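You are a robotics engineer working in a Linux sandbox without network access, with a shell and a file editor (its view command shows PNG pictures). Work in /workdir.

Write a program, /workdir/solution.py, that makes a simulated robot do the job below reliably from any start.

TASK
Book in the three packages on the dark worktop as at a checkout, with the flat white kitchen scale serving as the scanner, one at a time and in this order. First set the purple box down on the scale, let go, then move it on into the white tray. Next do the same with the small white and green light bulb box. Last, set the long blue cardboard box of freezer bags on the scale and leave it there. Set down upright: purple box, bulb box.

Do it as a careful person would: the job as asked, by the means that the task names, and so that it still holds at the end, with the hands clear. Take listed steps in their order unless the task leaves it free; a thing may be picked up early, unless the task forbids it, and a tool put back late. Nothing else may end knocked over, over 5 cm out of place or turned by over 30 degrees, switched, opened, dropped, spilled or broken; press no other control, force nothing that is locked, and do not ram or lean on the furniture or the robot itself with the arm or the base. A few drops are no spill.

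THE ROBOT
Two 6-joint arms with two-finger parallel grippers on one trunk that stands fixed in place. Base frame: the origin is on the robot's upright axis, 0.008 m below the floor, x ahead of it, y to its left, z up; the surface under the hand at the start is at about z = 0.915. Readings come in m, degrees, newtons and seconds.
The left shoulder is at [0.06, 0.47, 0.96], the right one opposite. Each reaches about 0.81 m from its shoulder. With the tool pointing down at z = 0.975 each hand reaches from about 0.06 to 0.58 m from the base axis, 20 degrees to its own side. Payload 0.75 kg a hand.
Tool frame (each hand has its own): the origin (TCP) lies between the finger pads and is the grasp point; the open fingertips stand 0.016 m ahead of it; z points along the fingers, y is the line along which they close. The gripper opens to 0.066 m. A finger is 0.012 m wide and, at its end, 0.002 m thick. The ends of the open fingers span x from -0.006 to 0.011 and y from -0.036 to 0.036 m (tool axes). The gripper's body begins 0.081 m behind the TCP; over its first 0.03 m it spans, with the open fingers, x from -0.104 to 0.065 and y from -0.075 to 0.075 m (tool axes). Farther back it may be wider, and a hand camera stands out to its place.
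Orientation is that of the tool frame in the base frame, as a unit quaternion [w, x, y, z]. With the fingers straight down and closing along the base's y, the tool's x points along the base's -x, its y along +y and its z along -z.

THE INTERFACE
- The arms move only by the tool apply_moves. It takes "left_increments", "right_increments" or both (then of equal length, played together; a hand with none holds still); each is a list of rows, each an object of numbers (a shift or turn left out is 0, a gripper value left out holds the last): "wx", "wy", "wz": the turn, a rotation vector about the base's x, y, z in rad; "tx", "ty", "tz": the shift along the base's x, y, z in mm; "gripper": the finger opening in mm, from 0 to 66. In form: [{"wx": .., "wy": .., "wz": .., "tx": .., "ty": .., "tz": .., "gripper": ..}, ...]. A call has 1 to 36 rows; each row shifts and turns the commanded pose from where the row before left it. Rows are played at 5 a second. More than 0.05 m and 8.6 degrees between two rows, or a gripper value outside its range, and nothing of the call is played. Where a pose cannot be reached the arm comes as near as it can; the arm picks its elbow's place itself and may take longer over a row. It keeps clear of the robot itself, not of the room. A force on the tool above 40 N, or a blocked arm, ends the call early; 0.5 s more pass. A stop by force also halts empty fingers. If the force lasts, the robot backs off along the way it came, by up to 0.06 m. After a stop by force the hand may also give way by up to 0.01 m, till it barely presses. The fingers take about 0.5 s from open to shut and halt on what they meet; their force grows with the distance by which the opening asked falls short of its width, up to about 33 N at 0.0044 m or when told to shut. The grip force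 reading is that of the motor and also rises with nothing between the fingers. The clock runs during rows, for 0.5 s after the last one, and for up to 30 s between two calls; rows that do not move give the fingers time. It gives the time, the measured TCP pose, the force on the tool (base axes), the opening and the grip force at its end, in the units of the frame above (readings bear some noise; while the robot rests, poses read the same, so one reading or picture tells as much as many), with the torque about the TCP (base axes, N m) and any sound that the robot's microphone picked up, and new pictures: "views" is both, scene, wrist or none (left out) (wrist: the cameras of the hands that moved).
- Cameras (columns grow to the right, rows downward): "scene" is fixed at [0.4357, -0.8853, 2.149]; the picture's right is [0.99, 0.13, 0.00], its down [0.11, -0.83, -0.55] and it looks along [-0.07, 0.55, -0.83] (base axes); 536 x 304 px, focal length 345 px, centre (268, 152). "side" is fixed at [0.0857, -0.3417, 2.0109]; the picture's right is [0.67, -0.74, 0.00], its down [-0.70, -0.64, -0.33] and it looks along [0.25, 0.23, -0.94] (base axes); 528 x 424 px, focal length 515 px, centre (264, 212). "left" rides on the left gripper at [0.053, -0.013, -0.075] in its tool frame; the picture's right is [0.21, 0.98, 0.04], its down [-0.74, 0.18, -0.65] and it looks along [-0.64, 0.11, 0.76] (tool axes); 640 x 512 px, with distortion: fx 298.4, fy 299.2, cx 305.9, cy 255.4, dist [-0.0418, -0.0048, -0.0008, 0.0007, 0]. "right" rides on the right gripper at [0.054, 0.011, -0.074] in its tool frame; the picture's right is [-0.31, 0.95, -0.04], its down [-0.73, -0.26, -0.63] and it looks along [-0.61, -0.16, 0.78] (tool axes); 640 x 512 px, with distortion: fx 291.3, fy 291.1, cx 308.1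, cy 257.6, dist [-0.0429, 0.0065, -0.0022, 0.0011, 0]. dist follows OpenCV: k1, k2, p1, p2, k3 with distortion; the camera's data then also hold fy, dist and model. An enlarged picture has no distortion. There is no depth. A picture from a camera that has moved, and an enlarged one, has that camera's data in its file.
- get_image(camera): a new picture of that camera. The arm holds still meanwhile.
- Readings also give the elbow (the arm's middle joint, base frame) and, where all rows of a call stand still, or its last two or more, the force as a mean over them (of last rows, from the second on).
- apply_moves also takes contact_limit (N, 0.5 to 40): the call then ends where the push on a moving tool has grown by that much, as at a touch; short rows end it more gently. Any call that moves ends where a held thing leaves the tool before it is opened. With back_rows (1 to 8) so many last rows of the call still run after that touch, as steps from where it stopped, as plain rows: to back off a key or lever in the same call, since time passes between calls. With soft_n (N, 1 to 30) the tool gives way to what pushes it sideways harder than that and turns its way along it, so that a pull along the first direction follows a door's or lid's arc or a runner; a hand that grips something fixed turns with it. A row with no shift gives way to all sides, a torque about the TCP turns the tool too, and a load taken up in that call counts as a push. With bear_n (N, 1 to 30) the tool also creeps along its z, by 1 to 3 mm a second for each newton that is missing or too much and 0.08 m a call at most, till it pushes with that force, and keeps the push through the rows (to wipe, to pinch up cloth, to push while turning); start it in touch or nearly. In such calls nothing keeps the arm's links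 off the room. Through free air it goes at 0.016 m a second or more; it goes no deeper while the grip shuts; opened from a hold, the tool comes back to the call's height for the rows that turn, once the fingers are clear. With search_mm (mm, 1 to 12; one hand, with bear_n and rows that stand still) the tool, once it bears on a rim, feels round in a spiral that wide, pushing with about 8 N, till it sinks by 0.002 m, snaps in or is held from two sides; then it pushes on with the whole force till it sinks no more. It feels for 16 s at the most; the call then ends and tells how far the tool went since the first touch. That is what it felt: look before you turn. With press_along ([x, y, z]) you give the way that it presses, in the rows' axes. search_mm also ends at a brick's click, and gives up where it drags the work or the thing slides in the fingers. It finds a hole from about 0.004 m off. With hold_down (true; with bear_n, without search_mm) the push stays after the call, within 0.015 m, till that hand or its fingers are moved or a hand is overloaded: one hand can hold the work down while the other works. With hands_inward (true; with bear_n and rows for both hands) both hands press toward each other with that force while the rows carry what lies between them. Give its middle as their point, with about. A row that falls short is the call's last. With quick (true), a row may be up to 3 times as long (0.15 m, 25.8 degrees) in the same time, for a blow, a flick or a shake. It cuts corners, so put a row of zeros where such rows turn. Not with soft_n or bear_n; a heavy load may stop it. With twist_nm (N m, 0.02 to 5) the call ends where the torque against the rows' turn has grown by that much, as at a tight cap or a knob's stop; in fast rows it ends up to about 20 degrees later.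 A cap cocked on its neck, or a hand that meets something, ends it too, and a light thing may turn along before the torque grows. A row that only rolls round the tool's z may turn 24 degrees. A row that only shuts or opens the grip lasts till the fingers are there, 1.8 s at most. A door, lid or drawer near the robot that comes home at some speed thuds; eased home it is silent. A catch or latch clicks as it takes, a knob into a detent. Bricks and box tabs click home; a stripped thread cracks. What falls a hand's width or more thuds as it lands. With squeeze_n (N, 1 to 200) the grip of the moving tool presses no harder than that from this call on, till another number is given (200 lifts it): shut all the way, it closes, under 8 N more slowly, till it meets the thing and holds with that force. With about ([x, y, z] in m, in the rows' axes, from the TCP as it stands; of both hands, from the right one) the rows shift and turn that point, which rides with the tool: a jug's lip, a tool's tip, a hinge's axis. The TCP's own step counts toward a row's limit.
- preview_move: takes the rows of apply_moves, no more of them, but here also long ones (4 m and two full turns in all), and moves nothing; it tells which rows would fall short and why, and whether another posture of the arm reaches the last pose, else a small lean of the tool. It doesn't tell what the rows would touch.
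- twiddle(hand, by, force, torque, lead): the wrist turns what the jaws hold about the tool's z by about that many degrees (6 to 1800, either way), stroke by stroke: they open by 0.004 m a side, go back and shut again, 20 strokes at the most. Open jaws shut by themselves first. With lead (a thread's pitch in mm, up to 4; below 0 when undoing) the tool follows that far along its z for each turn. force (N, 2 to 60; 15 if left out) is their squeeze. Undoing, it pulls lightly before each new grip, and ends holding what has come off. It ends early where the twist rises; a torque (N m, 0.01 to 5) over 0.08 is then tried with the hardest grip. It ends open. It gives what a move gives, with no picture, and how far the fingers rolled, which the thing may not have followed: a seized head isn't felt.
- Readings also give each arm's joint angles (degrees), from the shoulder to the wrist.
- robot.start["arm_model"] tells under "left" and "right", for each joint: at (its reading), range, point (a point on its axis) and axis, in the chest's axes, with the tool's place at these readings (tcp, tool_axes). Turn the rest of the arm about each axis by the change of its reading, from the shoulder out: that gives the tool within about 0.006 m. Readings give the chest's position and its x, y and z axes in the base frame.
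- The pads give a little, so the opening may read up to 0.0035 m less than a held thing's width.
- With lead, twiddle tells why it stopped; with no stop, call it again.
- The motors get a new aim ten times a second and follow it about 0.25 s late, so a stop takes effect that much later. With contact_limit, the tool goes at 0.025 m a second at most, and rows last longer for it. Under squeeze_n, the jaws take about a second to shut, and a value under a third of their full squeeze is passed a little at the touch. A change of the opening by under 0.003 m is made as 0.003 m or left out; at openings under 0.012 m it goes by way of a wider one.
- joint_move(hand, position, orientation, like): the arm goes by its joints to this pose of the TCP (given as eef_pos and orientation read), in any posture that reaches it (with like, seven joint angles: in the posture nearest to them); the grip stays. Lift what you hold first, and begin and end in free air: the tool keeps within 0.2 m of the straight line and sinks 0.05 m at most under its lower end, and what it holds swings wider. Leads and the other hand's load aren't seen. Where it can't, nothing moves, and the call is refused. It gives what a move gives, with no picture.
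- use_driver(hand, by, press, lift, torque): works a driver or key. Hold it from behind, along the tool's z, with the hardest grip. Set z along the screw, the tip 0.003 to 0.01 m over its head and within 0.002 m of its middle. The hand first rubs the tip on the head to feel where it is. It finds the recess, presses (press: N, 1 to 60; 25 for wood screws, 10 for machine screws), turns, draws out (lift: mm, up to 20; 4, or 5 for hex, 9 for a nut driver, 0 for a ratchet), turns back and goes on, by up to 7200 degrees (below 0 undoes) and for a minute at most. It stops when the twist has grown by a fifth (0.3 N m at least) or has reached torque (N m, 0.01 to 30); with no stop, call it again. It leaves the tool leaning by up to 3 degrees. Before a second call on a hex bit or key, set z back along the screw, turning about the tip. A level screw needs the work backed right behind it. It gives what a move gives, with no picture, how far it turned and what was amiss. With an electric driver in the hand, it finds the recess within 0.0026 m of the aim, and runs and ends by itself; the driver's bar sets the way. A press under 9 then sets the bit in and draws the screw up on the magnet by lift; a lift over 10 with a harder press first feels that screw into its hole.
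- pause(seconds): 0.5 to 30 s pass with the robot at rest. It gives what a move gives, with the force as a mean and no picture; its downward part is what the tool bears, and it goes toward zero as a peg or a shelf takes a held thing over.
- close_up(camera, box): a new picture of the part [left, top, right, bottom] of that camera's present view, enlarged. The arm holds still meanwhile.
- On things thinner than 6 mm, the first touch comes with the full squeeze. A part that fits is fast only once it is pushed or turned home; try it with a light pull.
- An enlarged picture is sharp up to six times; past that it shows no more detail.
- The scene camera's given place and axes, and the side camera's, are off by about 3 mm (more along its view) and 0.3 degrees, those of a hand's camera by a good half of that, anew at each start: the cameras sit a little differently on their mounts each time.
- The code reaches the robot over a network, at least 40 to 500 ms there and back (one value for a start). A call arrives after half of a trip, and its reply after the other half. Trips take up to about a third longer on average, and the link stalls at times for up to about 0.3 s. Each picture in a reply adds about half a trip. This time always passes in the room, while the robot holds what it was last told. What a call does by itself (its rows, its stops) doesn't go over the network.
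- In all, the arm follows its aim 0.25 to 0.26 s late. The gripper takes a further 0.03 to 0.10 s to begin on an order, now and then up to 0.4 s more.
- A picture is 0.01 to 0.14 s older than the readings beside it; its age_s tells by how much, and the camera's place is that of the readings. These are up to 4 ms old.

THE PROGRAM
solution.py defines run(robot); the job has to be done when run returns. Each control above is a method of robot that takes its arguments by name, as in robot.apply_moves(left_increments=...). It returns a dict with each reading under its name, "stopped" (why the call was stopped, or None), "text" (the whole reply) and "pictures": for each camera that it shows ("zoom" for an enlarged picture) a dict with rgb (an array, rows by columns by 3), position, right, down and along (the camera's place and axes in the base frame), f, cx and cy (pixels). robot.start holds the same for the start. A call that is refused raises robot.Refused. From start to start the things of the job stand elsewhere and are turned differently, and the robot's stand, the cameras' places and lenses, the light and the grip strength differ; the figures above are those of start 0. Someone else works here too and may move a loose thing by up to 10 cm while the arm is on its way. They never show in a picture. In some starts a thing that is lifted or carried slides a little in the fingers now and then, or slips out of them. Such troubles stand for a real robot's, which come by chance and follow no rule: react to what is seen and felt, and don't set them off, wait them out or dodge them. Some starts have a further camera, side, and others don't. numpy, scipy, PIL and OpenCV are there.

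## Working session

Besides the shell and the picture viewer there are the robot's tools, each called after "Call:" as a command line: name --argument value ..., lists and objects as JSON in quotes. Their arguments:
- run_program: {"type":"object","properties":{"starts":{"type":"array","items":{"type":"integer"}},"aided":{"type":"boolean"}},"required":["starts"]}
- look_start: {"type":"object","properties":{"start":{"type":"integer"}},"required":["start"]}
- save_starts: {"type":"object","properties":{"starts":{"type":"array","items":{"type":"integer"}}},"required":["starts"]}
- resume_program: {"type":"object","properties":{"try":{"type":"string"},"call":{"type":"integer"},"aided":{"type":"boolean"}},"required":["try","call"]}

Start 0 reads:
time_s: 0.0
left_eef_pos: [0.2933, 0.4114, 1.1574]
left_orientation: [-0.004, 0.0, 1.0, 0.002]
left_contact_force: [1.0, -0.4, 0.4]
left_moment: [0.04, 0.02, 0.01]
left_finger_gap: 0.066
left_finger_force: 0.0
left_joint angles: [14.2, -19.2, 0.0, 90.9, -0.1, 108.8, 14.1]
left_elbow: [0.019, 0.48, 1.2628]
right_eef_pos: [0.2701, -0.2292, 1.1507]
right_orientation: [-0.004, -0.001, 1.0, -0.003]
right_contact_force: [0.0, -0.3, -0.9]
right_moment: [-0.05, 0.02, 0.0]
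right_finger_gap: 0.066
right_finger_force: 0.1
right_joint angles: [48.8, -4.8, 0.0, 78.0, 0.2, 107.4, 48.7]
right_elbow: [0.0831, -0.444, 1.2642]
chest position: [0.0001, 0.0002, 0.9601]
chest axes: [[1.0, 0.0, 0.0], [0.0, 1.0, 0.0], [0.0, 0.0, 1.0]]
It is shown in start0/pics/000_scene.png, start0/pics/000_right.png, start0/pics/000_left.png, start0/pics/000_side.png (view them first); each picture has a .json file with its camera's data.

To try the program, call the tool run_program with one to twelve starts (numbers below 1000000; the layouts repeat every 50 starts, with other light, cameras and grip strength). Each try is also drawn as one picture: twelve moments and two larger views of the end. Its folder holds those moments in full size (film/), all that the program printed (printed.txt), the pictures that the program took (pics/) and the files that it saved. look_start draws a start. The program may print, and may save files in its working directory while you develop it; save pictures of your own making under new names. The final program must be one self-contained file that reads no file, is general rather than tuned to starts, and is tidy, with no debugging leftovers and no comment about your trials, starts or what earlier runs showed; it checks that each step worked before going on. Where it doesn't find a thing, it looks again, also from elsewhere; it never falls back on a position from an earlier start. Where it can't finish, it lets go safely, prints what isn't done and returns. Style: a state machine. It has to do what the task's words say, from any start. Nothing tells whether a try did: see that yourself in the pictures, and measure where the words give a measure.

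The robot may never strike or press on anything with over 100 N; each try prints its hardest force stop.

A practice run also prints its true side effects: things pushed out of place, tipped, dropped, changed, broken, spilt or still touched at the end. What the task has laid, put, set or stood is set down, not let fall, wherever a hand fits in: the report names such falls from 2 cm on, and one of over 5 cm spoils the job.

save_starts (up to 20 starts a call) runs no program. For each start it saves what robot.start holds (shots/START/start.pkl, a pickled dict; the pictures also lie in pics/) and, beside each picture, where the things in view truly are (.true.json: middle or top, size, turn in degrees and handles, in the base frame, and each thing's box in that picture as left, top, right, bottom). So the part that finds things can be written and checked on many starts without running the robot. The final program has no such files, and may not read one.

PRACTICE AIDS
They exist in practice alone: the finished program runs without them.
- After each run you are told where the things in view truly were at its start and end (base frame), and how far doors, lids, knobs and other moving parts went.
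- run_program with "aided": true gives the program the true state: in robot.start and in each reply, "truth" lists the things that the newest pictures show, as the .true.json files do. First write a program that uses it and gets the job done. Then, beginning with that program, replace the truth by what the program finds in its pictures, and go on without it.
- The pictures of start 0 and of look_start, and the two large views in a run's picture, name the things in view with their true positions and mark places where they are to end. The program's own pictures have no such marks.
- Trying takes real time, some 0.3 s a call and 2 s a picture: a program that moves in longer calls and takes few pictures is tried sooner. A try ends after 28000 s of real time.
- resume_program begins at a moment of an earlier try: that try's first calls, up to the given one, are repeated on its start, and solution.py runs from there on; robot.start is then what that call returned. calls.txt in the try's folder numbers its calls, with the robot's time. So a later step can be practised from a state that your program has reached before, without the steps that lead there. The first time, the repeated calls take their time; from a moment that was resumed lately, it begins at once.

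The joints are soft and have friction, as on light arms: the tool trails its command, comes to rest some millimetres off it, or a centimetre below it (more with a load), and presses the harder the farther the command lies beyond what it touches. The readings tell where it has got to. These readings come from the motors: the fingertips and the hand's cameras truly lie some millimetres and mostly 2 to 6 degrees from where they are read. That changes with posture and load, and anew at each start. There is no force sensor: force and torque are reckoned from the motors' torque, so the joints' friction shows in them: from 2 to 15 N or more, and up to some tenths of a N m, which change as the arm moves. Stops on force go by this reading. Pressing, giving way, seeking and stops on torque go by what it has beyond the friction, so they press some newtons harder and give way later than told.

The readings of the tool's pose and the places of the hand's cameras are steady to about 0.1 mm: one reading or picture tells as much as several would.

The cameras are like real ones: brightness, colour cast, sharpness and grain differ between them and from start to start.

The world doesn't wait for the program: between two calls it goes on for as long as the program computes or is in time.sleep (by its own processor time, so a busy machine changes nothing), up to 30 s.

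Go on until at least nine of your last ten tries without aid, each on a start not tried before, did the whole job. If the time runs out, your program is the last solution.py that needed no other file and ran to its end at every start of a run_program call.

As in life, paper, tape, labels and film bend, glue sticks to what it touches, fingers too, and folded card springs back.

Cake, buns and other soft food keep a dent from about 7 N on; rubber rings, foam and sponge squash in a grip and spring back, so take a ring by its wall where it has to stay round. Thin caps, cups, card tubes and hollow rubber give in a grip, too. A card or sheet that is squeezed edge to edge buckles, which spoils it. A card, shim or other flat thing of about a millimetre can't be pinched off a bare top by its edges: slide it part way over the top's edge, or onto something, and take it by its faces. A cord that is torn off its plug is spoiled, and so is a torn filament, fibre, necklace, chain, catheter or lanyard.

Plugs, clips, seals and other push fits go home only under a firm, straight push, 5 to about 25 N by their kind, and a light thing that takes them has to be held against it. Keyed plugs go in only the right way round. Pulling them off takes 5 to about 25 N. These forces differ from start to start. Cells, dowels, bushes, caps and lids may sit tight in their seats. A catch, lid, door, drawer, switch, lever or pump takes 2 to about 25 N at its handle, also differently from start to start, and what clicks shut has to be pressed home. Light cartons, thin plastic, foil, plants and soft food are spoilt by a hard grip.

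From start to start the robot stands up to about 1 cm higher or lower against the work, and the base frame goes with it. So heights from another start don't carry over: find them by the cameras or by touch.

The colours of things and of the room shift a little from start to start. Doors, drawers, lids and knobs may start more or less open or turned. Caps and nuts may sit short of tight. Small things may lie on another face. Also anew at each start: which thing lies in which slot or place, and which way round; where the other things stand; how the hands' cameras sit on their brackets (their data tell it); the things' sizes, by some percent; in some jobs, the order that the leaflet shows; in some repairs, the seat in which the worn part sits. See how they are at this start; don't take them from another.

```bash
cd /workdir; ls -laR . | head -50; cat start0/pics/*.json; nproc; free -g; python3 -c "import cv2, scipy, numpy; print(cv2.__version__, scipy.__version__, numpy.__version__)"; python3 --version; pip list 2>/dev/null
```

```text
.:
total 16
drwxr-xr-x  4 agent agent 4096 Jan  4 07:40 .
drwxr-xr-x 22 root  root  4096 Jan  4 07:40 ..
drwxr-xr-x  2 agent agent 4096 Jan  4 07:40 pics
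drwxr-xr-x  3 agent agent 4096 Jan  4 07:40 start0

./pics:
total 8
drwxr-xr-x 2 agent agent 4096 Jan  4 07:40 .
drwxr-xr-x 4 agent agent 4096 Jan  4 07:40 ..

./start0:
total 12
drwxr-xr-x 3 agent agent 4096 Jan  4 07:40 .
drwxr-xr-x 4 agent agent 4096 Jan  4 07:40 ..
drwxr-xr-x 2 agent agent 4096 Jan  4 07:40 pics

./start0/pics:
total 1488
drwxr-xr-x 2 agent agent   4096 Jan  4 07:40 .
drwxr-xr-x 3 agent agent   4096 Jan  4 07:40 ..
-rw-r--r-- 1 agent agent    279 Jan  1  1970 000_left.json
-rw-r--r-- 1 agent agent 396243 Jan  1  1970 000_left.png
-rw-r--r-- 1 agent agent    276 Jan  1  1970 000_right.json
-rw-r--r-- 1 agent agent 426019 Jan  1  1970 000_right.png
-rw-r--r-- 1 agent agent    195 Jan  1  1970 000_scene.json
-rw-r--r-- 1 agent agent 273332 Jan  1  1970 000_scene.png
-rw-r--r-- 1 agent agent    199 Jan  1  1970 000_side.json
-rw-r--r-- 1 agent agent 393570 Jan  1  1970 000_side.png
{"position": [0.2418, 0.3973, 1.2331], "right": [-0.2113, 0.9769, -0.0296], "down": [0.7435, 0.1803, 0.6439], "along": [0.6344, 0.1141, -0.7645], "f": 298.4, "cx": 305.9, "cy": 255.4, "fy": 299.2, "dist": [-0.0418, -0.0048, -0.0008, 0.0007, 0], "model": "radial", "age_s": 0.109}{"position": [0.2176, -0.2181, 1.2244], "right": [0.3049, 0.9517, 0.0346], "down": [0.739, -0.2594, 0.6219], "along": [0.6008, -0.164, -0.7824], "f": 291.3, "cx": 308.1, "cy": 257.6, "fy": 291.1, "dist": [-0.0429, 0.0065, -0.0022, 0.0011, 0], "model": "radial", "age_s": 0.11}{"position": [0.4357, -0.8853, 2.149], "right": [0.9909, 0.1344, 0.0], "down": [0.1122, -0.8274, -0.5503], "along": [-0.074, 0.5453, -0.835], "f": 344.9, "cx": 268.0, "cy": 152.0, "age_s": 0.086}{"position": [0.0857, -0.3417, 2.0109], "right": [0.6745, -0.7383, 0.0], "down": [-0.6957, -0.6357, -0.3344], "along": [0.2469, 0.2256, -0.9424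], "f": 514.6, "cx": 264.0, "cy": 212.0, "age_s": 0.087}2
               total        used        free      shared  buff/cache   available
Mem:               3           0           3           0           0           3
Swap:              0           0           0
4.12.0 1.16.1 2.3.5
Python 3.13.15
```

View /workdir/start0/pics/000_scene.png

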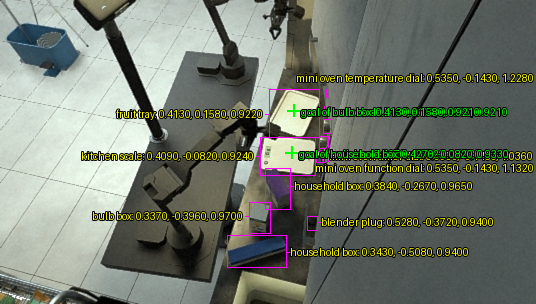

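View /workdir/start0/pics/000_right.png

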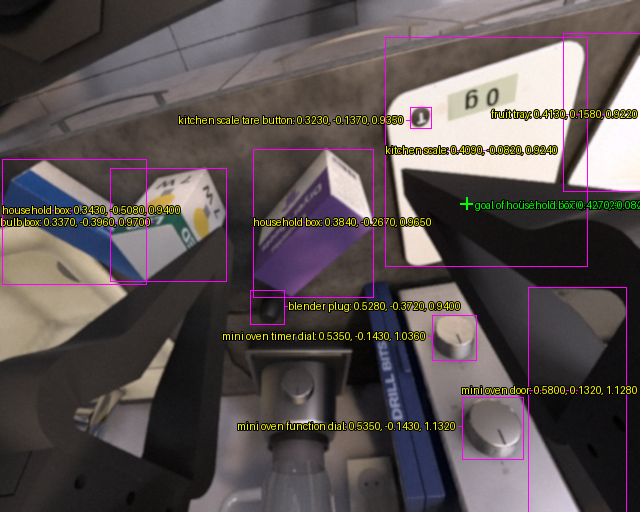

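View /workdir/start0/pics/000_left.png

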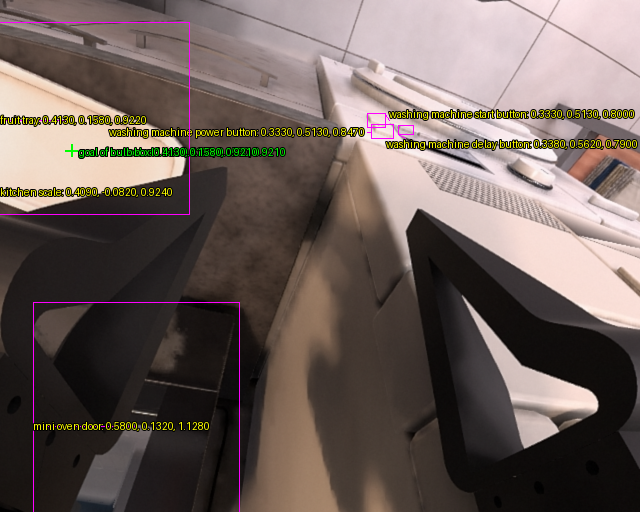

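View /workdir/start0/pics/000_side.png

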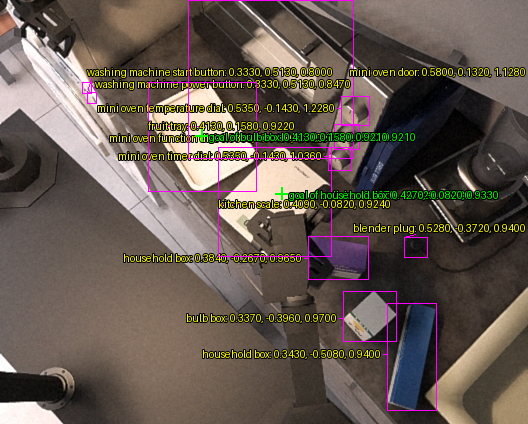

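Call:
save_starts --starts '[0,1,2,3,4,5,6,7,8,9,10,11,12,13,14,15,16,17,18,19]'

```text
shots/0: start.pkl, pics/000_scene.true.json, pics/000_right.true.json, pics/000_left.true.json, pics/000_side.true.json
shots/1: start.pkl, pics/000_scene.true.json, pics/000_right.true.json, pics/000_left.true.json, pics/000_side.true.json
shots/2: start.pkl, pics/000_scene.true.json, pics/000_right.true.json, pics/000_left.true.json, pics/000_side.true.json
shots/3: start.pkl, pics/000_scene.true.json, pics/000_right.true.json, pics/000_left.true.json, pics/000_side.true.json
shots/4: start.pkl, pics/000_scene.true.json, pics/000_right.true.json, pics/000_left.true.json, pics/000_side.true.json
shots/5: start.pkl, pics/000_scene.true.json, pics/000_right.true.json, pics/000_left.true.json, pics/000_side.true.json
shots/6: start.pkl, pics/000_scene.true.json, pics/000_right.true.json, pics/000_left.true.json, pics/000_side.true.json
shots/7: start.pkl, pics/000_scene.true.json, pics/000_right.true.json, pics/000_left.true.json, pics/000_side.true.json
shots/8: start.pkl, pics/000_scene.true.json, pics/000_right.true.json, pics/000_left.true.json, pics/000_side.true.json
shots/9: start.pkl, pics/000_scene.true.json, pics/000_right.true.json, pics/000_left.true.json, pics/000_side.true.json
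shots/10: start.pkl, pics/000_scene.true.json, pics/000_right.true.json, pics/000_left.true.json, pics/000_side.true.json
shots/11: start.pkl, pics/000_scene.true.json, pics/000_right.true.json, pics/000_left.true.json, pics/000_side.true.json
shots/12: start.pkl, pics/000_scene.true.json, pics/000_right.true.json, pics/000_left.true.json, pics/000_side.true.json
shots/13: start.pkl, pics/000_scene.true.json, pics/000_right.true.json, pics/000_left.true.json, pics/000_side.true.json
shots/14: start.pkl, pics/000_scene.true.json, pics/000_right.true.json, pics/000_left.true.json, pics/000_side.true.json
shots/15: start.pkl, pics/000_scene.true.json, pics/000_right.true.json, pics/000_left.true.json, pics/000_side.true.json
shots/16: start.pkl, pics/000_scene.true.json, pics/000_right.true.json, pics/000_left.true.json, pics/000_side.true.json
shots/17: start.pkl, pics/000_scene.true.json, pics/000_right.true.json, pics/000_left.true.json, pics/000_side.true.json
shots/18: start.pkl, pics/000_scene.true.json, pics/000_right.true.json, pics/000_left.true.json, pics/000_side.true.json
shots/19: start.pkl, pics/000_scene.true.json, pics/000_right.true.json, pics/000_left.true.json, pics/000_side.true.json
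```

```bash
cd /workdir; ls shots/0 shots/0/pics; cat shots/0/pics/000_scene.true.json; echo; cat shots/0/pics/000_side.true.json; echo; python3 -c "
import pickle
s=pickle.load(open('shots/0/start.pkl','rb'))
for k,v in s.items():
    if k=='pictures':
        for c,p in v.items(): print(c,{a:(b.shape if a=='rgb' else b) for a,b in p.items()})
    else: print(k,repr(v))
"
```

```text
shots/0:
pics
start.pkl

shots/0/pics:
000_left.json
000_left.png
000_left.true.json
000_right.json
000_right.png
000_right.true.json
000_scene.json
000_scene.png
000_scene.true.json
000_side.json
000_side.png
000_side.true.json
{"time_s": 0.0, "things": [{"name": "household box", "centre": [0.384, -0.267, 0.965], "size": [0.12, 0.05, 0.1], "yaw": 123.0, "tilt": 0, "foot_top_z": [0.915, 1.015], "box": [265, 168, 290, 209]}, {"name": "kitchen scale pan", "top": [0.427, -0.082, 0.933], "size": [0.146, 0.14], "yaw": -90.0}, {"name": "fruit tray", "top": [0.413, 0.158, 0.921], "size": [0.216, 0.136], "yaw": -105.0}, {"name": "bulb box", "centre": [0.337, -0.396, 0.97], "size": [0.06, 0.06, 0.11], "yaw": 84.0, "tilt": 0, "foot_top_z": [0.915, 1.025], "box": [249, 202, 270, 233]}, {"name": "household box", "centre": [0.343, -0.508, 0.94], "size": [0.2, 0.045, 0.05], "yaw": 25.0, "tilt": 0, "foot_top_z": [0.915, 0.965], "box": [227, 235, 286, 267]}, {"name": "kitchen scale tare button", "centre": [0.323, -0.137, 0.935], "handles": [[0.323, -0.137, 0.936]], "moves": "slides", "axis": [0.0, 0.0, -1.0], "now": -0.0, "shut_open": [0.0, 0.002]}, {"name": "mini oven function dial", "centre": [0.535, -0.143, 1.132], "handles": [[0.531, -0.143, 1.132]], "moves": "turns", "axis": [0.99, -0.1, 0.0], "pivot": [0.548, -0.145, 1.132], "now": 0.0, "shut_open": [0.0, 140.0], "box": [319, 136, 328, 148]}, {"name":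 "mini oven temperature dial", "centre": [0.535, -0.143, 1.228], "handles": [[0.531, -0.143, 1.228]], "moves": "turns", "axis": [0.99, -0.1, 0.0], "pivot": [0.548, -0.145, 1.228], "now": 0.0, "shut_open": [0.0, 240.0], "box": [323, 119, 331, 133]}, {"name": "mini oven timer dial", "centre": [0.535, -0.143, 1.036], "handles": [[0.531, -0.143, 1.036]], "moves": "turns", "axis": [0.99, -0.1, 0.0], "pivot": [0.548, -0.145, 1.036], "now": 0.0, "shut_open": [0.0, 240.0], "box": [316, 151, 325, 162]}, {"name": "kitchen scale", "centre": [0.409, -0.082, 0.924], "size": [0.17, 0.22, 0.018], "yaw": -90.0, "tilt": 0, "foot_top_z": [0.915, 0.933], "box": [260, 137, 315, 175]}, {"name": "washing machine power button", "centre": [0.333, 0.513, 0.847], "handles": [[0.33, 0.513, 0.847]], "moves": "slides", "axis": [0.99, -0.1, 0.0], "now": -0.0, "shut_open": [0.0, 0.003]}, {"name": "blender plug", "centre": [0.528, -0.372, 0.94], "size": [0.036, 0.036, 0.049], "yaw": 2.0, "tilt": 11, "foot_top_z": [0.912, 0.967], "box": [307, 216, 317, 230]}, {"name": "fruit tray", "centre": [0.413, 0.158, 0.922], "size": [0.24, 0.16, 0.014], "yaw": -105.0, "tilt": 0, "foot_top_z": [0.915, 0.929], "box": [269, 89, 319, 137]}, {"name": "washing machine start button", "centre": [0.333, 0.513, 0.8], "handles": [[0.33, 0.513, 0.8]], "moves": "slides", "axis": [0.99, -0.1, 0.0], "now": -0.0, "shut_open": [0.0, 0.003]}, {"name": "washing machine delay button", "centre": [0.338, 0.562, 0.79], "handles": [[0.335, 0.562, 0.79]], "moves": "slides", "axis": [0.99, -0.1, 0.0], "now": -0.0, "shut_open": [0.0, 0.003]}, {"name": "mini oven door", "centre": [0.58, 0.132, 1.128], "handles": [[0.546, 0.142, 1.27]], "moves": "turns", "axis": [-0.1, -0.99, 0.0], "pivot": [0.577, 0.088, 0.955], "now": 0.0, "shut_open": [0.0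, 86.0]}]}
{"time_s": 0.0, "things": [{"name": "household box", "centre": [0.384, -0.267, 0.965], "size": [0.12, 0.05, 0.1], "yaw": 123.0, "tilt": 0, "foot_top_z": [0.915, 1.015], "box": [308, 236, 368, 279]}, {"name": "kitchen scale pan", "top": [0.427, -0.082, 0.933], "size": [0.146, 0.14], "yaw": -90.0}, {"name": "fruit tray", "top": [0.413, 0.158, 0.921], "size": [0.216, 0.136], "yaw": -105.0}, {"name": "bulb box", "centre": [0.337, -0.396, 0.97], "size": [0.06, 0.06, 0.11], "yaw": 84.0, "tilt": 0, "foot_top_z": [0.915, 1.025], "box": [343, 291, 396, 341]}, {"name": "household box", "centre": [0.343, -0.508, 0.94], "size": [0.2, 0.045, 0.05], "yaw": 25.0, "tilt": 0, "foot_top_z": [0.915, 0.965], "box": [387, 303, 436, 410]}, {"name": "kitchen scale tare button", "centre": [0.323, -0.137, 0.935], "handles": [[0.323, -0.137, 0.936]], "moves": "slides", "axis": [0.0, 0.0, -1.0], "now": -0.0, "shut_open": [0.0, 0.002]}, {"name": "mini oven function dial", "centre": [0.535, -0.143, 1.132], "handles": [[0.531, -0.143, 1.132]], "moves": "turns", "axis": [0.99, -0.1, 0.0], "pivot": [0.548, -0.145, 1.132], "now": 0.0, "shut_open": [0.0, 140.0], "box": [334, 124, 359, 149]}, {"name": "mini oven temperature dial", "centre": [0.535, -0.143, 1.228], "handles": [[0.531, -0.143, 1.228]], "moves": "turns", "axis": [0.99, -0.1, 0.0], "pivot": [0.548, -0.145, 1.228], "now": 0.0, "shut_open": [0.0, 240.0], "box": [341, 96, 369, 125]}, {"name": "mini oven timer dial", "centre": [0.535, -0.143, 1.036], "handles": [[0.531, -0.143, 1.036]], "moves": "turns", "axis": [0.99, -0.1, 0.0], "pivot": [0.548, -0.145, 1.036], "now": 0.0, "shut_open": [0.0, 240.0], "box": [328, 147, 351, 170]}, {"name": "kitchen scale", "centre": [0.409, -0.082, 0.924], "size": [0.17, 0.22, 0.018], "yaw": -90.0, "tilt":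 0, "foot_top_z": [0.915, 0.933], "box": [218, 147, 331, 256]}, {"name": "washing machine power button", "centre": [0.333, 0.513, 0.847], "handles": [[0.33, 0.513, 0.847]], "moves": "slides", "axis": [0.99, -0.1, 0.0], "now": -0.0, "shut_open": [0.0, 0.003], "box": [82, 82, 91, 93]}, {"name": "blender plug", "centre": [0.528, -0.372, 0.94], "size": [0.036, 0.036, 0.049], "yaw": 2.0, "tilt": 11, "foot_top_z": [0.912, 0.967], "box": [404, 237, 427, 257]}, {"name": "fruit tray", "centre": [0.413, 0.158, 0.922], "size": [0.24, 0.16, 0.014], "yaw": -105.0, "tilt": 0, "foot_top_z": [0.915, 0.929], "box": [148, 82, 256, 191]}, {"name": "washing machine start button", "centre": [0.333, 0.513, 0.8], "handles": [[0.33, 0.513, 0.8]], "moves": "slides", "axis": [0.99, -0.1, 0.0], "now": -0.0, "shut_open": [0.0, 0.003], "box": [87, 92, 96, 103]}, {"name": "washing machine delay button", "centre": [0.338, 0.562, 0.79], "handles": [[0.335, 0.562, 0.79]], "moves": "slides", "axis": [0.99, -0.1, 0.0], "now": -0.0, "shut_open": [0.0, 0.003]}, {"name": "mini oven door", "centre": [0.58, 0.132, 1.128], "handles": [[0.546, 0.142, 1.27]], "moves": "turns", "axis": [-0.1, -0.99, 0.0], "pivot": [0.577, 0.088, 0.955], "now": 0.0, "shut_open": [0.0, 86.0], "box": [188, 0, 353, 158]}]}
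stopped None
text 'time_s: 0.0\nleft_eef_pos: [0.2933, 0.4114, 1.1574]\nleft_orientation: [-0.004, 0.0, 1.0, 0.002]\nleft_contact_force: [1.0, -0.4, 0.4]\nleft_moment: [0.04, 0.02, 0.01]\nleft_finger_gap: 0.066\nleft_finger_force: 0.0\nleft_joint angles: [14.2, -19.2, 0.0, 90.9, -0.1, 108.8, 14.1]\nleft_elbow: [0.019, 0.48, 1.2628]\nright_eef_pos: [0.2701, -0.2292, 1.1507]\nright_orientation: [-0.004, -0.001, 1.0, -0.003]\nright_contact_force: [0.0, -0.3, -0.9]\nright_moment: [-0.05, 0.02, 0.0]\nright_finger_gap: 0.066\nright_finger_force: 0.1\nright_joint angles: [48.8, -4.8, 0.0, 78.0, 0.2, 107.4, 48.7]\nright_elbow: [0.0831, -0.444, 1.2642]\nchest position: [0.0001, 0.0002, 0.9601]\nchest axes: [[1.0, 0.0, 0.0], [0.0, 1.0, 0.0], [0.0, 0.0, 1.0]]'
time_s 0.0
left_eef_pos [0.2933, 0.4114, 1.1574]
left_orientation [-0.004, 0.0, 1.0, 0.002]
left_contact_force [1.0, -0.4, 0.4]
left_moment [0.04, 0.02, 0.01]
left_finger_gap 0.066
left_finger_force 0.0
left_joint angles [14.2, -19.2, 0.0, 90.9, -0.1, 108.8, 14.1]
left_elbow [0.019, 0.48, 1.2628]
right_eef_pos [0.2701, -0.2292, 1.1507]
right_orientation [-0.004, -0.001, 1.0, -0.003]
right_contact_force [0.0, -0.3, -0.9]
right_moment [-0.05, 0.02, 0.0]
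right_finger_gap 0.066
right_finger_force 0.1
right_joint angles [48.8, -4.8, 0.0, 78.0, 0.2, 107.4, 48.7]
right_elbow [0.0831, -0.444, 1.2642]
chest position [0.0001, 0.0002, 0.9601]
chest axes [[1.0, 0.0, 0.0], [0.0, 1.0, 0.0], [0.0, 0.0, 1.0]]
scene {'position': array([ 0.4357, -0.8853,  2.149 ]), 'right': array([0.9909, 0.1344, 0.    ]), 'down': array([ 0.1122, -0.8274, -0.5503]), 'along': array([-0.074 ,  0.5453, -0.835 ]), 'f': 344.9, 'cx': 268.0, 'cy': 152.0, 'age_s': 0.086, 'rgb': (304, 536, 3)}
right {'position': array([ 0.2176, -0.2181,  1.2244]), 'right': array([0.3049, 0.9517, 0.0346]), 'down': array([ 0.739 , -0.2594,  0.6219]), 'along': array([ 0.6008, -0.164 , -0.7824]), 'f': 291.3, 'cx': 308.1, 'cy': 257.6, 'fy': 291.1, 'dist': array([-0.0429,  0.0065, -0.0022,  0.0011,  0.    ]), 'model': 'radial', 'age_s': 0.11, 'rgb': (512, 640, 3)}
left {'position': array([0.2418, 0.3973, 1.2331]), 'right': array([-0.2113,  0.9769, -0.0296]), 'down': array([0.7435, 0.1803, 0.6439]), 'along': array([ 0.6344,  0.1141, -0.7645]), 'f': 298.4, 'cx': 305.9, 'cy': 255.4, 'fy': 299.2, 'dist': array([-0.0418, -0.0048, -0.0008,  0.0007,  0.    ]), 'model': 'radial', 'age_s': 0.109, 'rgb': (512, 640, 3)}
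side {'position': array([ 0.0857, -0.3417,  2.0109]), 'right': array([ 0.6745, -0.7383,  0.    ]), 'down': array([-0.6957, -0.6357, -0.3344]), 'along': array([ 0.2469,  0.2256, -0.9424]), 'f': 514.6, 'cx': 264.0, 'cy': 212.0, 'age_s': 0.087, 'rgb': (424, 528, 3)}
arm_model {'left': {'at': [14.19, -19.21, 0.0, 90.9, -0.11, 108.85, 14.13], 'range': [[-175.0, 175.0], [-104.0, 70.0], [0.0, 0.0], [2.0, 178.0], [-175.0, 175.0], [-105.0, 126.0], [-175.0, 175.0]], 'point': [[0.06, 0.47, -0.0481], [0.06, 0.47, 0.0], [0.06, 0.47, 0.0], [0.0188, 0.4804, 0.3029], [0.2029, 0.4339, 0.3657], [0.2949, 0.4106, 0.3972], [0.294, 0.411, 0.2924]], 'axis': [[0.0, 0.0, -1.0], [0.2452, 0.9695, 0.0], [0.0, 0.0, 0.0], [0.2452, 0.9695, 0.0], [-0.9204, 0.2328, -0.3143], [0.2446, 0.9696, 0.0018], [0.0085, -0.0041, 1.0]], 'slides': [False, False, False, False, False, False, False], 'tcp': [0.2933, 0.4114, 0.1974], 'tool_axes': [[-1.0, -0.0002, 0.0077], [-0.0002, 1.0, 0.0041], [-0.0077, 0.0041, -1.0]]}, 'right': {'at': [48.79, -4.76, 0.0, 77.99, 0.19, 107.38, 48.72], 'range': [[-175.0, 175.0], [-104.0, 70.0], [0.0, 0.0], [2.0, 178.0], [-175.0, 175.0], [-105.0, 126.0], [-175.0, 175.0]], 'point': [[0.06, -0.47, -0.048], [0.06, -0.47, 0.0], [0.06, -0.47, 0.0], [0.0827, -0.4441, 0.3039], [0.2089, -0.3, 0.3616], [0.272, -0.228, 0.3904], [0.271, -0.2286, 0.2857]], 'axis': [[0.0, 0.0, 1.0], [-0.7522, 0.6589, 0.0], [0.0, 0.0, 0.0], [-0.7522, 0.6589, 0.0], [0.6309, 0.7203, 0.2884], [-0.7529, 0.6582, 0.0032], [-0.0096, -0.0061, -0.9999]], 'slides': [False, False, False, False, False, False, False], 'tcp': [0.2701, -0.2292, 0.1907], 'tool_axes': [[-1.0, -0.0013, 0.0088], [-0.0013, 1.0, -0.006], [-0.0088, -0.0061, -0.9999]]}}
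```

Call:
save_starts --starts '[20,21,22,23,24,25,26,27,28,29,30,31,32,33,34,35,36,37,38,39]'

```text
shots/20: start.pkl, pics/000_scene.true.json, pics/000_right.true.json, pics/000_left.true.json, pics/000_side.true.json
shots/21: start.pkl, pics/000_scene.true.json, pics/000_right.true.json, pics/000_left.true.json, pics/000_side.true.json
shots/22: start.pkl, pics/000_scene.true.json, pics/000_right.true.json, pics/000_left.true.json, pics/000_side.true.json
shots/23: start.pkl, pics/000_scene.true.json, pics/000_right.true.json, pics/000_left.true.json, pics/000_side.true.json
shots/24: start.pkl, pics/000_scene.true.json, pics/000_right.true.json, pics/000_left.true.json, pics/000_side.true.json
shots/25: start.pkl, pics/000_scene.true.json, pics/000_right.true.json, pics/000_left.true.json, pics/000_side.true.json
shots/26: start.pkl, pics/000_scene.true.json, pics/000_right.true.json, pics/000_left.true.json, pics/000_side.true.json
shots/27: start.pkl, pics/000_scene.true.json, pics/000_right.true.json, pics/000_left.true.json, pics/000_side.true.json
shots/28: start.pkl, pics/000_scene.true.json, pics/000_right.true.json, pics/000_left.true.json, pics/000_side.true.json
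shots/29: start.pkl, pics/000_scene.true.json, pics/000_right.true.json, pics/000_left.true.json, pics/000_side.true.json
shots/30: start.pkl, pics/000_scene.true.json, pics/000_right.true.json, pics/000_left.true.json, pics/000_side.true.json
shots/31: start.pkl, pics/000_scene.true.json, pics/000_right.true.json, pics/000_left.true.json, pics/000_side.true.json
shots/32: start.pkl, pics/000_scene.true.json, pics/000_right.true.json, pics/000_left.true.json, pics/000_side.true.json
shots/33: start.pkl, pics/000_scene.true.json, pics/000_right.true.json, pics/000_left.true.json, pics/000_side.true.json
shots/34: start.pkl, pics/000_scene.true.json, pics/000_right.true.json, pics/000_left.true.json, pics/000_side.true.json
shots/35: start.pkl, pics/000_scene.true.json, pics/000_right.true.json, pics/000_left.true.json, pics/000_side.true.json
shots/36: start.pkl, pics/000_scene.true.json, pics/000_right.true.json, pics/000_left.true.json, pics/000_side.true.json
shots/37: start.pkl, pics/000_scene.true.json, pics/000_right.true.json, pics/000_left.true.json, pics/000_side.true.json
shots/38: start.pkl, pics/000_scene.true.json, pics/000_right.true.json, pics/000_left.true.json, pics/000_side.true.json
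shots/39: start.pkl, pics/000_scene.true.json, pics/000_right.true.json, pics/000_left.true.json, pics/000_side.true.json
```

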